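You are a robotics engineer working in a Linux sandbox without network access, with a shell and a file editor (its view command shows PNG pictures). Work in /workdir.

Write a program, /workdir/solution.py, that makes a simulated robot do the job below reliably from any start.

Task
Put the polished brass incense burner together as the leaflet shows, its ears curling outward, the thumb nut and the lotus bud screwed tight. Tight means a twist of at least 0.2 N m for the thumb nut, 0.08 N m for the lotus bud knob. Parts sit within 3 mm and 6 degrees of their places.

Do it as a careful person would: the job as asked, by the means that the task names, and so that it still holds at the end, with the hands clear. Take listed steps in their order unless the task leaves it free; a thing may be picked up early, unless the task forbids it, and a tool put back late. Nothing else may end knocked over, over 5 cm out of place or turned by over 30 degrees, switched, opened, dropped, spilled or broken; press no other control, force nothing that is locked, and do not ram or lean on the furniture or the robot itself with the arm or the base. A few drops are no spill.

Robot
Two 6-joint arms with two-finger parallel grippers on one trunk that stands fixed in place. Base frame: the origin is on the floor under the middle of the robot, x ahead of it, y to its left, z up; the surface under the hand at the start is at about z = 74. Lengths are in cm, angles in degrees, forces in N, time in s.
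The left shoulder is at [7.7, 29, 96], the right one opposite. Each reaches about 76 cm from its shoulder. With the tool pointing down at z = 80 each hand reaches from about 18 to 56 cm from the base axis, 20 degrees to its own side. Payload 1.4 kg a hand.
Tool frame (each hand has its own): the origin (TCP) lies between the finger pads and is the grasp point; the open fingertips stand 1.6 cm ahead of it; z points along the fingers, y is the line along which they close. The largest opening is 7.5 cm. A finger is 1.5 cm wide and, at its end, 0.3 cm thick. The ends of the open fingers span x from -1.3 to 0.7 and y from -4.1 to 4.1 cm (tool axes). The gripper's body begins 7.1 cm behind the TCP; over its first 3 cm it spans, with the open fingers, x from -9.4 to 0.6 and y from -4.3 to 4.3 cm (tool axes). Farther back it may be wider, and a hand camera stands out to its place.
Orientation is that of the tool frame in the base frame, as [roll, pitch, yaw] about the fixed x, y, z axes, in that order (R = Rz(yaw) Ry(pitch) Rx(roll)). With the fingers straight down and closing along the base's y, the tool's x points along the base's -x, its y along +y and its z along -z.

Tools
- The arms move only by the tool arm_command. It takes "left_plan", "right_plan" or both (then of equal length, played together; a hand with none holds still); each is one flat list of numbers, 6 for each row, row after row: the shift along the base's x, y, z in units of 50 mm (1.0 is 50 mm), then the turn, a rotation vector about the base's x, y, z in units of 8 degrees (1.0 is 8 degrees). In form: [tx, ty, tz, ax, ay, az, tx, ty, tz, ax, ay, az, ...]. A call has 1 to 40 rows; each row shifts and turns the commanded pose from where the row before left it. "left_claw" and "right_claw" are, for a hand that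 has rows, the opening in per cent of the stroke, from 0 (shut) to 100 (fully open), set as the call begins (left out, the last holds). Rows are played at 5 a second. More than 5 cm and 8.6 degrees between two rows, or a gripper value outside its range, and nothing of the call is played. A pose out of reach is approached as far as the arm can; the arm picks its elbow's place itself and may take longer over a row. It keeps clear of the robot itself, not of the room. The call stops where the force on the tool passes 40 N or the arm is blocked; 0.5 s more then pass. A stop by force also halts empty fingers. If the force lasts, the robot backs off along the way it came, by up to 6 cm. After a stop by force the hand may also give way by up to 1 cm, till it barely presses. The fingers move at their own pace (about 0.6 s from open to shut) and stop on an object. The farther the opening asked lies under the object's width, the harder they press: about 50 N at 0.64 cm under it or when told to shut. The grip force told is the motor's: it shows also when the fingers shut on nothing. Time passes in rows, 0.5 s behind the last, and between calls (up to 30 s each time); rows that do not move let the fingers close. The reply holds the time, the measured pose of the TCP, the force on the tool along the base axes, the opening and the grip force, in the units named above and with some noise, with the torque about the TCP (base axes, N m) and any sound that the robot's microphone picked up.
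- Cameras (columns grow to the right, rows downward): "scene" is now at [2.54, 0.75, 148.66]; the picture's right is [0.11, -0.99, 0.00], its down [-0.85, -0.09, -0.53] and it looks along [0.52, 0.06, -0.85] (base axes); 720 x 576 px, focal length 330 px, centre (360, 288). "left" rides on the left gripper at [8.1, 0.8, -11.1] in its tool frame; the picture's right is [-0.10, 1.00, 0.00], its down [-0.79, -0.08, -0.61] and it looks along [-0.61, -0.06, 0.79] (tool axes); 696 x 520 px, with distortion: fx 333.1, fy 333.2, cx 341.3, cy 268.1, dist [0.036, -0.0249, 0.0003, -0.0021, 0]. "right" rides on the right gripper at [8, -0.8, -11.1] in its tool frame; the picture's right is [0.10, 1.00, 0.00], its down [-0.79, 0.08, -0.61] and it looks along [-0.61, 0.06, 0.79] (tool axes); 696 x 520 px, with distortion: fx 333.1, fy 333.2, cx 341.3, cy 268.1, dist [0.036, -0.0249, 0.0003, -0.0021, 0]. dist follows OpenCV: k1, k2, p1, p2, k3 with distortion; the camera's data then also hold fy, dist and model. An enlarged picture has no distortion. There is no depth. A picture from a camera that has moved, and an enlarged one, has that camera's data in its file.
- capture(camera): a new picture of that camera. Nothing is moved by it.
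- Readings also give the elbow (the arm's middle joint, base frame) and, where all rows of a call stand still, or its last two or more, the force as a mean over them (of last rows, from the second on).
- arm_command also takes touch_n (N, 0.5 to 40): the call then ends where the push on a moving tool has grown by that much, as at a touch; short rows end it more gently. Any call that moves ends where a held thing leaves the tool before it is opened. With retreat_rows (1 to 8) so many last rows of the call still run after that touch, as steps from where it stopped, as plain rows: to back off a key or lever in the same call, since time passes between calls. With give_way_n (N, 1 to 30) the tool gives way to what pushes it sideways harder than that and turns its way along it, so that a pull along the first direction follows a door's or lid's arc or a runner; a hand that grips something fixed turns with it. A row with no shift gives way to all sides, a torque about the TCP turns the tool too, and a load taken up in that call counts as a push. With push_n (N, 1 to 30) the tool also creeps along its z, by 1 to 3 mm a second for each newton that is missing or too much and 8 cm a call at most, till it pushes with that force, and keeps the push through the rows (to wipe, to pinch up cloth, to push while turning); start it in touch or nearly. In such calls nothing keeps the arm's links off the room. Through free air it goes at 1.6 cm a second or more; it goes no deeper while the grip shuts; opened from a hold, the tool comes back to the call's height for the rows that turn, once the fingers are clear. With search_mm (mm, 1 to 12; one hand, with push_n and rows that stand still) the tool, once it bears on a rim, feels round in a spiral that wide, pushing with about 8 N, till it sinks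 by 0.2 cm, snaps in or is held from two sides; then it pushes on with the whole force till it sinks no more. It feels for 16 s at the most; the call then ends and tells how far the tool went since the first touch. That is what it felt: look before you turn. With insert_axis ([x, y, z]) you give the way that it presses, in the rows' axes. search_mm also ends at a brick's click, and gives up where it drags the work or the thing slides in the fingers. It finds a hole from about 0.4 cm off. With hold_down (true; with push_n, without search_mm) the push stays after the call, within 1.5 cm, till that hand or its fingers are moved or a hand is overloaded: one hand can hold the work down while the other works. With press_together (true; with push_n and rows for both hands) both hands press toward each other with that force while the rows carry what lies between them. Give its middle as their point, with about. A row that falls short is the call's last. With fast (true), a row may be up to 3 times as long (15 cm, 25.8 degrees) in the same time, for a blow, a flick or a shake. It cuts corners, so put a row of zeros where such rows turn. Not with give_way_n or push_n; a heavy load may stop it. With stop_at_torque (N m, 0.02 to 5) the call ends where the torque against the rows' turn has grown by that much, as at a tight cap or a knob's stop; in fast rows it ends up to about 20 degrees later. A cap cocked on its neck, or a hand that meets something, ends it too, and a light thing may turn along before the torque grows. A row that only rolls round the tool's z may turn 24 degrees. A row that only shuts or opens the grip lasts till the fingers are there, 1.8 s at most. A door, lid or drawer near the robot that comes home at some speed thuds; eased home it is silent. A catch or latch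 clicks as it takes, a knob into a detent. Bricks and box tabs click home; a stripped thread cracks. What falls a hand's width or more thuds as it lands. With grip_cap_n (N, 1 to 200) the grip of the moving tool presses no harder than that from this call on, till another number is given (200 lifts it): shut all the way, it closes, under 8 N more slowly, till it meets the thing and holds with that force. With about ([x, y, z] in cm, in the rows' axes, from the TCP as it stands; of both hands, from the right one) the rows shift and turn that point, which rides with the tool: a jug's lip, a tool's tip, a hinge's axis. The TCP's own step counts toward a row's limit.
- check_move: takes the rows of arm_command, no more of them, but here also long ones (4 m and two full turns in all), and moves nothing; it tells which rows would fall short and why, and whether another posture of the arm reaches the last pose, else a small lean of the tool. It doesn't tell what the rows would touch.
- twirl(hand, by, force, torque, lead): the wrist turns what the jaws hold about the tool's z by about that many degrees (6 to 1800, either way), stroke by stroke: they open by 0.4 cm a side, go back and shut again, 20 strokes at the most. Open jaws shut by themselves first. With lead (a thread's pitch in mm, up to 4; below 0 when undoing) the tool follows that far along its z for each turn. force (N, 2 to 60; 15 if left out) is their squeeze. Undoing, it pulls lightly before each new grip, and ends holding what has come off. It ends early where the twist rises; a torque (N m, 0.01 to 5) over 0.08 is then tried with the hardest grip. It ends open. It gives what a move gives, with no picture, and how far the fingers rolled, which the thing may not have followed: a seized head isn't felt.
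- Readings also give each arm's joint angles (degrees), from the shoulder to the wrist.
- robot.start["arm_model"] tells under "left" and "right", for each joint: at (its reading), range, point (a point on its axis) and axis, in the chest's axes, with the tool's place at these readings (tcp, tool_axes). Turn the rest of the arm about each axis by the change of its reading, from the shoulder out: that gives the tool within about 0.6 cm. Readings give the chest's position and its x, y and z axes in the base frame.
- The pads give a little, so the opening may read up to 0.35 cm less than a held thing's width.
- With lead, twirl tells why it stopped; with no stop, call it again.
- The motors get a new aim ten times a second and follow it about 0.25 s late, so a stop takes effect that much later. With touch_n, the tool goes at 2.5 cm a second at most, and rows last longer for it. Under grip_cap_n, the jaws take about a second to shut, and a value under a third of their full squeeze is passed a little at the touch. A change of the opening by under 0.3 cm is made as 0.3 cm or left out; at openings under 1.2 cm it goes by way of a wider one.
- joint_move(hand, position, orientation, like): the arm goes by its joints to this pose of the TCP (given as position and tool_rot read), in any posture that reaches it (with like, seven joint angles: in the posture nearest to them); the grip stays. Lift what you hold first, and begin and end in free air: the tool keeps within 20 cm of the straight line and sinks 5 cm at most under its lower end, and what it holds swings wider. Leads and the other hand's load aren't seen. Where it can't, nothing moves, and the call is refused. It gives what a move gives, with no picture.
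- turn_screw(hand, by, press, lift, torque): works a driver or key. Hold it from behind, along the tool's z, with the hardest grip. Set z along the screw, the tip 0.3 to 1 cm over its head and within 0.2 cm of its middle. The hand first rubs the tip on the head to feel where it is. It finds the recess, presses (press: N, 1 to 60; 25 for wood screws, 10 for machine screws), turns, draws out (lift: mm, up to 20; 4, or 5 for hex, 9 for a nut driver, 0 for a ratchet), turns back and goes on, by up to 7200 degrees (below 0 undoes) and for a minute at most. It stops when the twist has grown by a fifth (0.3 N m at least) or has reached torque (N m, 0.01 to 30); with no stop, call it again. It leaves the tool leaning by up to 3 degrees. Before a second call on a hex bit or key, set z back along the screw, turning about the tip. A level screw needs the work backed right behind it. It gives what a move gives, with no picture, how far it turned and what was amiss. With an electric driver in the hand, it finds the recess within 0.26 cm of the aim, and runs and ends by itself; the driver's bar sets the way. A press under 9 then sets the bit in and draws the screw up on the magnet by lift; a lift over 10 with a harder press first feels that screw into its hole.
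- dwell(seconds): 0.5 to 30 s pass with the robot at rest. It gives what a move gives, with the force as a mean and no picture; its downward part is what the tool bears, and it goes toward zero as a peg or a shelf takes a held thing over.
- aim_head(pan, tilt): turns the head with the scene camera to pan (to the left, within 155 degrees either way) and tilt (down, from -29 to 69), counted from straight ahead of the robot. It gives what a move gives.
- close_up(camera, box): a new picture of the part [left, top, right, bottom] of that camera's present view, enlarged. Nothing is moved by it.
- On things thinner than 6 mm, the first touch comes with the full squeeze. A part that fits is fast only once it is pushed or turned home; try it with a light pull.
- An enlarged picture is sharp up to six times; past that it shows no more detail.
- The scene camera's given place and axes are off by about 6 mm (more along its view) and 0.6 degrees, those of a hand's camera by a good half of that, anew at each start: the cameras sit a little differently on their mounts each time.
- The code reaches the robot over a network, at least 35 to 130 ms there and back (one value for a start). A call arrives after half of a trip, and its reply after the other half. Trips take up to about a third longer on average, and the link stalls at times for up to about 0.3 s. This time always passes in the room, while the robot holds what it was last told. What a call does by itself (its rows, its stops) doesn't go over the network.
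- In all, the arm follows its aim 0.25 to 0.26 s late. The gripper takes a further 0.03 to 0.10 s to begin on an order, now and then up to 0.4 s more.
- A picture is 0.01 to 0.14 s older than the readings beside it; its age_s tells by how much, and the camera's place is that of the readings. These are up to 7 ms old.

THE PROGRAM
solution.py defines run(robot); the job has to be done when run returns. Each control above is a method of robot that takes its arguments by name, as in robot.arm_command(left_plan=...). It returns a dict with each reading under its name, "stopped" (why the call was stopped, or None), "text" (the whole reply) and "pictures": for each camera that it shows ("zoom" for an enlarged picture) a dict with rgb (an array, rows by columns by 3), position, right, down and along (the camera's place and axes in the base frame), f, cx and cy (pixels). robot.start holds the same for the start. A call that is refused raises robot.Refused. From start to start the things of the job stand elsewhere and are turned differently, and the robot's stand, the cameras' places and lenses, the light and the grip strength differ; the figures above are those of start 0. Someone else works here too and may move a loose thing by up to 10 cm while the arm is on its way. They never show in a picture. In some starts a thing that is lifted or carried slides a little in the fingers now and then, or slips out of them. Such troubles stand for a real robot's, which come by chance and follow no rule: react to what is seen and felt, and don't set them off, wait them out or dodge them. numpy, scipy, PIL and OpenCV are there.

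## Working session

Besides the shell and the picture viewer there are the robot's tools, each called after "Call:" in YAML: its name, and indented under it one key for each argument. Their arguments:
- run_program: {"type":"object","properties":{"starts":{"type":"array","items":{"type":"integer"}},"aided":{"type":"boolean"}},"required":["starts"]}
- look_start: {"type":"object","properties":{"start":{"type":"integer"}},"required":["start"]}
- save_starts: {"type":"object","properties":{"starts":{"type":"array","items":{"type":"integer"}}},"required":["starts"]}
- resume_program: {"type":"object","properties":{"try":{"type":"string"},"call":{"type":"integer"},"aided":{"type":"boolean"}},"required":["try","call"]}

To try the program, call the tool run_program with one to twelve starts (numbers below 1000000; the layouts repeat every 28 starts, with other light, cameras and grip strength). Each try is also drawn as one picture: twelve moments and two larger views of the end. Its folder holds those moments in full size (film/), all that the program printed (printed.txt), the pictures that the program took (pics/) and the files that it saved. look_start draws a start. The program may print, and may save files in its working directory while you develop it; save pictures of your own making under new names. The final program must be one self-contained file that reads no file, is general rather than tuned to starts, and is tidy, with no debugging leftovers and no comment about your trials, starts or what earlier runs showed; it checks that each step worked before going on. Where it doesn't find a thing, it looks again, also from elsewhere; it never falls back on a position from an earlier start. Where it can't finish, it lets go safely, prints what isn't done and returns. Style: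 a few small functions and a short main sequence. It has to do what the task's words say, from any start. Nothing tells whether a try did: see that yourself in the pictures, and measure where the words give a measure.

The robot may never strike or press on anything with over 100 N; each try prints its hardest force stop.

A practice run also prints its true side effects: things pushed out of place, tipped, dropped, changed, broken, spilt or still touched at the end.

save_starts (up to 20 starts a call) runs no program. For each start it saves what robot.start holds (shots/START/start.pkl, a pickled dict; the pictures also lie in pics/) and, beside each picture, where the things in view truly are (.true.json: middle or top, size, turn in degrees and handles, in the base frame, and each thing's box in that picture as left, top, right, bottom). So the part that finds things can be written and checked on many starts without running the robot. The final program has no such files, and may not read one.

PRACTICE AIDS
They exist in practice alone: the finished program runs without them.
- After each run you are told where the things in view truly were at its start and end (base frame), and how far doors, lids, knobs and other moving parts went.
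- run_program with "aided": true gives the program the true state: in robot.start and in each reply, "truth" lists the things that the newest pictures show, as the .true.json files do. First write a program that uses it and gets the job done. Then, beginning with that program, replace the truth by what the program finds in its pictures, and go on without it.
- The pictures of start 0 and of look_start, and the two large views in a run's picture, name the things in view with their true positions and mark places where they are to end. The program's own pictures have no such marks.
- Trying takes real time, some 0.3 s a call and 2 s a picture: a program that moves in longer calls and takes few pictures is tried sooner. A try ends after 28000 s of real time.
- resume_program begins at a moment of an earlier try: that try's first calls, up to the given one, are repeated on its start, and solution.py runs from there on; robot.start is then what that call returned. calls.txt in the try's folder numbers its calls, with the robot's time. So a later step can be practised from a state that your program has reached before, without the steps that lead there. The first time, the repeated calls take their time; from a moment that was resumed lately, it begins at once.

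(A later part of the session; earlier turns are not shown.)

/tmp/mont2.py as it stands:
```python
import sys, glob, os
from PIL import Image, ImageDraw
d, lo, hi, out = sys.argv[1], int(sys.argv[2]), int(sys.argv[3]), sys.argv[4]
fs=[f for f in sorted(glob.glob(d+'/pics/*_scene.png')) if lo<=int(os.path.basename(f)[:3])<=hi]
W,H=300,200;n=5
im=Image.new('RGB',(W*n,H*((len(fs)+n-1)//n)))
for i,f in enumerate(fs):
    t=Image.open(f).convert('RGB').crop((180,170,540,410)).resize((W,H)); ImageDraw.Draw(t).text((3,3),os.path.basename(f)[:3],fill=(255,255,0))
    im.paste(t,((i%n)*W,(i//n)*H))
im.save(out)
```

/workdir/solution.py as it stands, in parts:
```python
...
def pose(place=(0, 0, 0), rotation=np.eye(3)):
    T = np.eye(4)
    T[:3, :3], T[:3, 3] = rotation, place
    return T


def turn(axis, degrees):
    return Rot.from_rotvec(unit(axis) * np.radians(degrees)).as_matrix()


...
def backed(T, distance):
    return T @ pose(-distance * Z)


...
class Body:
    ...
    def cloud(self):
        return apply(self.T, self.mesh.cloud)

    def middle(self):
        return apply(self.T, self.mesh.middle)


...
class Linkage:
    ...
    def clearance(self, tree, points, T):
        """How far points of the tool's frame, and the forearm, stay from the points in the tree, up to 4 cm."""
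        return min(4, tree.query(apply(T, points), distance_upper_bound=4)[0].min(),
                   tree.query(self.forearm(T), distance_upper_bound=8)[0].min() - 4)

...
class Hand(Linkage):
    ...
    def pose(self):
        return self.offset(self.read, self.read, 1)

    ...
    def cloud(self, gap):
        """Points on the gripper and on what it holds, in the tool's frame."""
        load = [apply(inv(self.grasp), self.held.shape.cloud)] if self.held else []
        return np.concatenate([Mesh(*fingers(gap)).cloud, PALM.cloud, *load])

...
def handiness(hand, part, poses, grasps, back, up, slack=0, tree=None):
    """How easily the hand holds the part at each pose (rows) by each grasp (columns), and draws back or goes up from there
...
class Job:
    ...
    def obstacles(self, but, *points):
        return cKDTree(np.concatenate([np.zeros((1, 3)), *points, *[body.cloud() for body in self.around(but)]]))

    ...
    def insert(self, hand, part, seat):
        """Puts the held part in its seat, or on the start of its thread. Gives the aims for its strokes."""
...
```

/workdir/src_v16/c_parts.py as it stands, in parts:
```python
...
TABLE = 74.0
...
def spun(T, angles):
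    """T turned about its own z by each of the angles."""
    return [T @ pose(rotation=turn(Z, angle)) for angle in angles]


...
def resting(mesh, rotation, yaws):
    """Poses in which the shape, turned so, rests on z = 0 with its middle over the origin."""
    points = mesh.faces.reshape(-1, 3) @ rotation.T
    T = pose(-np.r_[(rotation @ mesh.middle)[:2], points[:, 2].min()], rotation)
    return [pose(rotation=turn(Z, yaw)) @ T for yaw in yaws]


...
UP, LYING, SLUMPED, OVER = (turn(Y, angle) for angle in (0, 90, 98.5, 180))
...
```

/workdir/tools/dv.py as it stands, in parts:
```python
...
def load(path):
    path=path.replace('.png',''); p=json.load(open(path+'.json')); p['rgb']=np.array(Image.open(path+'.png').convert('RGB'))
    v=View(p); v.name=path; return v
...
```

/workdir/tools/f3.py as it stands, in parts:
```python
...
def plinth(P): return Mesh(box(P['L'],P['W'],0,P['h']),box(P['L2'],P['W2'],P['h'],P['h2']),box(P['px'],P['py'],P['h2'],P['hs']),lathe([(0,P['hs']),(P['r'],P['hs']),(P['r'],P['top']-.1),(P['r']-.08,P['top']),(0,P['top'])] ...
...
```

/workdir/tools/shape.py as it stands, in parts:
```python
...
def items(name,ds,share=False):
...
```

```bash
cd /workdir; python3 /tmp/mont2.py runs/064_start131 100 620 /tmp/m131.png; grep -n aim_head runs/064_start131/calls.txt | awk '{printf "%s@%d ", $1, $2}'; echo; sed -n '/^SEAT\|^def \|^class /p' src/c_parts.py; sed -n '/^class Part/,$p' src/c_parts.py
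```

```text
2:2@6 16:16@37 41:41@107 64:64@177 170:170@504 182:182@532 194:194@560 446:446@1242 456:456@1263 466:466@1282 472:472@1289 480:480@1303 488:488@1319 494:494@1326 502:502@1342 510:510@1358 516:516@1366 524:524@1381 
def mouth(x, y, z, at=0.0):
def stud(r, z0, z1):
def turned(profile):
def spun(T, angles):
def grasps(pads, leans):
def within(degrees, of=0):
def resting(mesh, rotation, yaws):
class Part(Body):
SEAT, OFFER, CARRY = range(3)
def fingers(gap):
def make_plinth():
def make_stem(plinth):
def make_bowl(plinth):
def make_nut(bowl):
def pinches(x, z, run):
def make_ear(name, bowl):
def make_lid(bowl):
def make_bud(lid):
def burner():
class Part(Body):
    """weight: N. width: across the grip. holds: grasps for its seat, offers: those that hold it out to the other hand, and
    carries: others; each is the tool's pose, or a pair of that as the fingers close and as they then hold. symmetry: the turns
    about its z that leave it alike. rests: the ways it stands or lies, as (shape, rotation, yaws), and props: other ways it
    may be found. lays: the rotations it can be set down in. seat: its pose on its base, and entry: how far above that it
    meets the base. twist (N m) and press (N): what screws it tight. proud: how far it stands up between the fingers."""

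    def __init__(self, name, shape, weight, width, holds, symmetry, rests, lays, base=None, seat=None, entry=0, twist=0, press=0,
                 offers=(), carries=(), props=(), proud=0):
        super().__init__(shape)
        self.name, self.shape, self.weight, self.width, self.proud = name, shape, weight, width, proud
        self.takes, self.grasps = np.stack([np.broadcast_to(hold, (2, 4, 4)) for hold in (*holds, *offers, *carries)], axis=1)
        self.uses = np.repeat([SEAT, OFFER, CARRY], [len(holds), len(offers), len(carries)])
        self.thinnest = min(width, np.ptp(shape.cloud[:, 1]))
        self.symmetry, self.rests, self.props, self.lays = symmetry, rests, props, lays
        self.base, self.seat, self.entry, self.twist, self.press = base, seat, entry, twist, press
        self.flat, self.small = self.thinnest < width / 2, shape.size < 5
        self.reversible = any(rest[1] is OVER for rest in rests)


SEAT, OFFER, CARRY = range(3)
ROUND, HALF, BOTH, ANY = range(0, 360, 15), range(0, 180, 15), (0, 180), (0,)
UP, LYING, SLUMPED, OVER = (turn(Y, angle) for angle in (0, 90, 98.5, 180))
FINGER = np.array([[(x1, y1, z), (x0, y1, z), (x0, y0, z), (x1, y0, z)] for z, x0, x1, y0, y1 in (
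    (-5.7, -9.0, 0.52, 0.37, 2.6), (-3.27, -4.82, 0.55, 0.2, 1.6), (-1.57, -3.12, 0.62, 0.06, 0.78),
    (-0.07, -1.91, 0.56, 0, 0.5), (1.45, -0.58, 0.54, 0, 0.27))])
HOLDER = apply(pose(rotation=turn(Y, -3)), box(2.54, 2.32, 0, 1.8))


def fingers(gap):
    finger = FINGER + gap / 2 * Y
    return [capped(finger), capped(finger[:, ::-1] * [1, -1, 1])]


def make_plinth():
    """Held by its post."""
    shape = Mesh(box(13.95, 9.87, 0, 1.3), box(11.48, 7.61, 1.3, 2.02), box(1.18, 0.62, 2.02, 8.05), stud(0.29, 8.05, 10.04))
    holds = grasps(spun(pose(5.5 * Z), range(0, 360, 90)), within(55))
    return Part("plinth", shape, 14, 0.9, holds, ANY, [(shape, UP, HALF)], [], proud=3)


def make_stem(plinth):
    """Held by its upper flange."""
    shape = Mesh(turned([(2.69, 0), (2.69, 0.4), (1.48, 0.97), (1.32, 1.5), (1.735, 1.5), (1.735, 2.67), (1.3, 2.67), (1.56, 3.23),
                         (2.09, 3.69), (2.1, 4)]), mouth(1.27, 0.77, 4))
    rests = [(shape, UP, HALF), (shape, SLUMPED, ROUND), (shape, OVER, ANY)]
    return Part("stem", shape, 3.6, 4.2, grasps(spun(pose(3.75 * Z), range(0, 360, 30)), within(135)), BOTH, rests, [UP, SLUMPED],
                plinth, pose(2.07 * Z), 7.97)


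def make_bowl(plinth):
    """Held by its rim. Far away, the fingers may meet the rim askew, and the bowl rights itself in them."""
    profile = [(2.2, 0), (3.58, 0.5), (4.59, 1.08), (5.21, 1.75), (5.73, 2.35), (5.9, 2.95), (5.86, 3.55), (5.57, 4.15), (4.96, 4.73),
               (4.64, 5.12), (4.75, 6.6), (4.37, 6.6), (4.45, 5.18), (5.2, 4.1), (5.45, 3.1), (5, 2), (3.9, 1.2), (1.33, 0.9),
               (1.33, 2.48)]
    lugs = [stack for side in (-1, 1) for stack in (box(1.8, 1.17, 2.57, 4.75, 6.5 * side), mouth(1.08, 0.62, 4.75, 6.7 * side))]
    shape = Mesh(turned(profile), mouth(1.2, 0.72, 2.48), lugs=lugs)
    rim = [[T for around in spun(pose(), HALF) for T in spun(around @ pose([0, 4.5, 6.3], turn(X, -skew)), BOTH)]
           for skew in (0, 18, 33)]
    holds = [pair for askew in rim for pair in zip(grasps(askew, within(50)), grasps(rim[0], within(50)))]
    return Part("bowl", shape, 9, 0.5, holds, BOTH, [(shape, UP, HALF)], [UP], plinth, pose(6.05 * Z), 4.0,
                props=[(shape, turn(turn(Z, way) @ X, 18), HALF) for way in range(0, 360, 60)])


def make_nut(bowl):
    """Held by its knurled head."""
    shape = Mesh(turned([(0.78, 0), (0.78, 1.46), (1.36, 1.46), (1.345, 2.86), (0.8, 2.94)]))
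    holds = grasps(spun(pose(2.5 * Z), BOTH), within(120)) + grasps(spun(pose(1.8 * Z), BOTH), within(55, 180))
    rests = [(shape, UP, ANY), (shape, LYING, ROUND), (shape, OVER, ANY)]
    return Part("thumb nut", shape, 1, 2.8, holds, ROUND, rests, [turn(Y, 10), LYING, turn(Y, 112)],
                bowl, pose(2.45 * Z), 1.45, 0.26, LIGHT)


def pinches(x, z, run):
    """The ways in which the fingertips pinch a flat thing, from all round its run at that place. Each is the tool's pose as
    the fingers close, and once the thing has righted itself in them."""
    def tool(roll, way, lean):
        tips = pose([x, 0, z], turn(Y, run) @ turn(Z, roll) @ turn(X, 90) @ turn(Z, way)) @ pose(-0.28 * Z, turn(Y, lean) @ DOWN)
        return tips @ pose([0.55 * np.clip(lean / 26, -1, 1), 0, -1.45])

    return [(tool(roll, way, lean), tool(90 * round(roll / 90), way, lean))
            for roll, way, lean in product(range(0, 360, 30), (90, 270), range(-39, 27, 13))]


def make_ear(name, bowl):
    """Held at its curl, by the back and the underside, which are parallel. Where it lies, one hand pinches its tang and
    holds it out to the other. The other pinches only take it to where it lies handier."""
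    back = [(-0.41, 0), (-0.47, 1.94), (-0.7, 2.09), (-0.71, 3.55), (-0.05, 5.47), (0.32, 5.98), (1.51, 6.99), (1.95, 7.07),
            (2.72, 6.89), (3.06, 6.61), (3.22, 5.89)]
    under = [(0.38, 0), (0.38, 1.95), (0.72, 2.1), (0.8, 3.39), (1.21, 4.59), (1.5, 4.99), (2.05, 5.4), (2.29, 5.4),
             (2.67, 5.21), (2.95, 5.34), (3.18, 5.58)]
    plate = capped([[(a, 0.275, b), (c, 0.275, d), (c, -0.275, d), (a, -0.275, b)] for (a, b), (c, d) in zip(under, back)])
    shape, flat, on_edge = Mesh(plate), [turn(X, 90), turn(X, -90)], [turn(Y, -110), turn(Y, 63)]
    curl, tang = pose([2.2, 0, 6.15], turn(Y, 49)), pinches(-0.03, 1.1, 0)
    rests = [(Mesh(plate, HOLDER), turn(Y, 3), ROUND), *[(shape, rotation, ROUND) for rotation in flat + on_edge]]
    props = [(shape, turn(Y, rise) @ turn(X, roll) @ on_edge[0], ROUND)
             for rise in (0, -15, 15, -30, -45, 30, -60) for roll in range(0, 360, 20)]
    return Part(name, shape, 0.5, 2.1, grasps(spun(curl, (90, 270)), within(45)), ANY, rests,
                flat + [turn(X, 25) @ rotation for rotation in on_edge], bowl, pose([6.72, 0, 2.97]), 1.8, props=props,
                offers=[(take, grasp) for take, grasp in tang if grasp[:3, 2] @ curl[:3, 2] > -0.2],
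                carries=tang + pinches(0.25, 4.1, 18) + pinches(2.1, 6.1, 49) + pinches(1.96, 6.3, 76))


def make_lid(bowl):
    """Held by its boss."""
    shape = Mesh(turned([(4.26, 0), (4.26, 0.7), (4.87, 0.7), (4.88, 0.96), (4.36, 1.11), (4.19, 1.7), (4.03, 2.1), (3.78, 2.4),
                         (3.22, 2.7), (2.38, 3.0), (1.62, 3.3), (1.3, 3.44), (1.27, 4.78)]), stud(0.25, 4.78, 5.67))
    return Part("lid", shape, 3.3, 2.6, grasps([pose(4.45 * Z)], within(45)), ROUND, [(shape, UP, ANY)], [UP],
                bowl, pose(5.9 * Z), 0.7)


def make_bud(lid):
    """Held by its belly, and pressed hard while it is tightened, or the lid would turn along."""
    shape = Mesh(turned([(1.09, 0), (1.09, 0.3), (0.73, 0.68), (1.18, 1.22), (1.32, 1.5), (1.35, 2), (1.33, 2.41), (1.17, 2.69),
                         (0.91, 3.1), (0.63, 3.48), (0.02, 4.01)]))
    rests = [(shape, UP, ANY), (shape, LYING, ROUND)]
    return Part("lotus bud", shape, 1.1, 2.7, grasps(spun(pose(2.05 * Z), BOTH), within(135)), ROUND, rests, [turn(Y, 15), LYING],
                lid, pose(4.78 * Z), 0.9, 0.12, 14, props=[(shape, turn(Y, 122), ROUND)])


def burner():
    """The parts, in the order of the leaflet."""
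    plinth = make_plinth()
    bowl = make_bowl(plinth)
    lid = make_lid(bowl)
    ears = make_ear("first ear", bowl), make_ear("second ear", bowl)
    return [plinth, make_stem(plinth), bowl, make_nut(bowl), *ears, lid, make_bud(lid)]
```

View /tmp/m131.png

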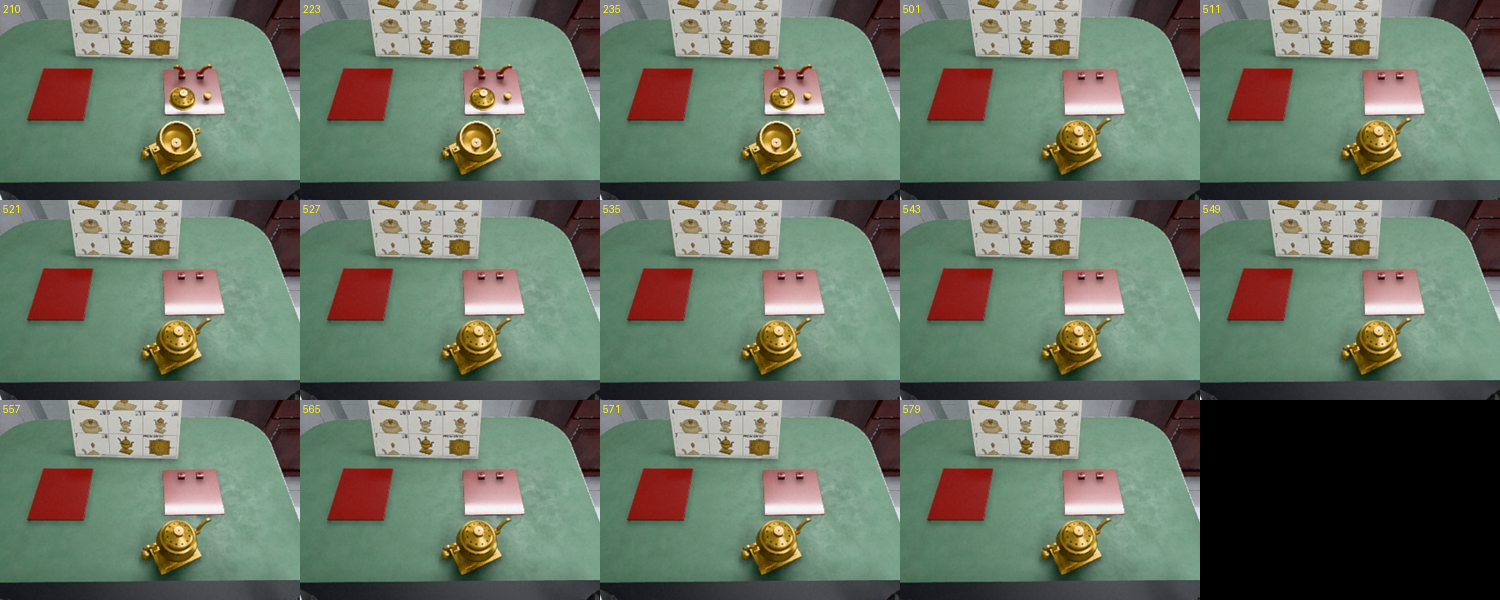

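```bash
cd /workdir; ls shots | head -3; cat > /tmp/off.py <<'E'
import sys,pickle,glob,time,importlib.util
sys.path.insert(0,'/workdir')
import numpy as np
spec=importlib.util.spec_from_file_location('S',sys.argv[1] if len(sys.argv)>1 else '/workdir/solution.py'); S=importlib.util.module_from_spec(spec); spec.loader.exec_module(S)
globals().update({k:v for k,v in vars(S).items() if not k.startswith('__')})
np.set_printoptions(suppress=True,precision=2,linewidth=200)
class R: start=pickle.load(open(sorted(glob.glob('/workdir/shots/*/start.pkl'))[0],'rb'))
def state(n,xy=(26.7,2.3),yaw=82):
    job=Job(R); P=job.parts; job.plinth.T=pose([27.7,-7.1,TABLE],turn(Z,114))
    job.built=[job.plinth]
    for p in P[1:n]:
        p.T=p.base.T@pose(rotation=turn(Z,180*(p is P[5])))@p.seat; job.built.append(p)
    bud=P[-1]; bud.T=pose([*xy,TABLE])@resting(bud.shape,LYING,[yaw])[0]
    job.spots=[np.array(p,float) for p in np.mgrid[26:48:5,-40:51:5,TABLE:TABLE+1].reshape(3,-1).T if p[0]<40]
    return job,bud
if __name__=='__main__':
  for n in (3,7):
    for yaw in (82,262):
        job,part=state(n,yaw=yaw); tree=job.obstacles(part)
        print('built',n,'axis',part.T[:3,2],part.middle())
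        for hand in job.hands:
            starts=np.array(spun(part.T,part.symmetry))
            first=handiness(hand,part,starts,part.takes,5.5,0)
            idx=np.argwhere(first>0); res=[]
            for gap in (4.9,3.7):
                pts=hand.cloud(gap); best=[]
                for i,j in idx:
                    T=starts[i]@part.takes[j]
                    a,b=hand.clearance(tree,pts,T),hand.clearance(tree,pts,backed(T,5.5))
                    best.append((round(min(a-.3,b-1.2,first[i,j]),2),round(a,2),round(b,2),round(first[i,j],2),T[:3,2].round(2).tolist()))
                res.append(sorted(best)[-2:])
            print(' ',hand.side,len(idx),*res,sep='\n    ')
E
time python3 /tmp/off.py 2>&1 | sed 's/np.float64//g'; sed -n '/^def grasps/,/^def resting/p' src/c_parts.py
```

```text
0
1
10
built 3 axis [0.14 0.99 0.  ] [26.7   2.3  75.35]
 
    left
    32
    [((0.03), (0.33), 4, (1.2), [-0.08, -0.57, -0.82]), ((0.03), (0.33), 4, (1.2), [-0.08, -0.57, -0.82])]
    [((-0.01), (0.29), 4, (0.77), [-0.09, -0.64, -0.77]), ((-0.01), (0.29), 4, (0.77), [-0.09, -0.64, -0.77])]
 
    right
    26
    [((0.15), (0.45), 4, (0.78), [-0.04, -0.26, -0.97]), ((0.15), (0.45), 4, (0.78), [-0.04, -0.26, -0.97])]
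    [((0.37), (0.67), (3.93), (0.78), [-0.04, -0.26, -0.97]), ((0.37), (0.67), (3.93), (0.78), [-0.04, -0.26, -0.97])]
built 3 axis [-0.14 -0.99  0.  ] [26.7   2.3  75.35]
 
    left
    32
    [((0.09), (0.39), 4, (1.2), [-0.08, -0.57, -0.82]), ((0.09), (0.39), 4, (1.2), [-0.08, -0.57, -0.82])]
    [((-0.06), (0.24), 4, (1.2), [-0.08, -0.57, -0.82]), ((-0.06), (0.24), 4, (1.2), [-0.08, -0.57, -0.82])]
 
    right
    26
    [((0.12), (0.42), 4, (0.8), [-0.04, -0.26, -0.97]), ((0.12), (0.42), 4, (0.8), [-0.04, -0.26, -0.97])]
    [((0.34), (0.64), (3.84), (0.8), [-0.04, -0.26, -0.97]), ((0.34), (0.64), (3.84), (0.8), [-0.04, -0.26, -0.97])]
built 7 axis [0.14 0.99 0.  ] [26.7   2.3  75.35]
 
    left
    32
    [((-0.01), (0.29), (1.92), (0.77), [-0.09, -0.64, -0.77]), ((-0.01), (0.29), (1.92), (0.77), [-0.09, -0.64, -0.77])]
    [((-0.01), (0.29), (1.9), (0.77), [-0.09, -0.64, -0.77]), ((-0.01), (0.29), (1.9), (0.77), [-0.09, -0.64, -0.77])]
 
    right
    26
    [((-0.0), (0.3), (2.38), (0.78), [-0.04, -0.26, -0.97]), ((-0.0), (0.3), (2.38), (0.78), [-0.04, -0.26, -0.97])]
    [((-0.0), (0.3), (2.38), (0.78), [-0.04, -0.26, -0.97]), ((-0.0), (0.3), (2.38), (0.78), [-0.04, -0.26, -0.97])]
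built 7 axis [-0.14 -0.99  0.  ] [26.7   2.3  75.35]
 
    left
    32
    [((0.07), (0.37), (1.83), (0.77), [-0.09, -0.64, -0.77]), ((0.07), (0.37), (1.83), (0.77), [-0.09, -0.64, -0.77])]
    [((-0.07), (0.23), (1.82), (0.77), [-0.09, -0.64, -0.77]), ((-0.07), (0.23), (1.82), (0.77), [-0.09, -0.64, -0.77])]
 
    right
    26
    [((-0.03), (0.27), (2.37), (0.8), [-0.04, -0.26, -0.97]), ((-0.03), (0.27), (2.37), (0.8), [-0.04, -0.26, -0.97])]
    [((-0.03), (0.27), (2.37), (0.8), [-0.04, -0.26, -0.97]), ((-0.03), (0.27), (2.37), (0.8), [-0.04, -0.26, -0.97])]
def grasps(pads, leans):
    """Tool poses that close along the y of one of the pads' frames, leaning from its z by each of the angles."""
    return [T @ pose(rotation=turn(Y, angle) @ DOWN) @ pose(-PAD * Z) for T in pads for angle in leans]


def within(degrees, of=0):
    return range(of - degrees, of + degrees + 1, 5)


def resting(mesh, rotation, yaws):
real	0m4.599s
user	0m4.243s
sys	0m0.220s
```

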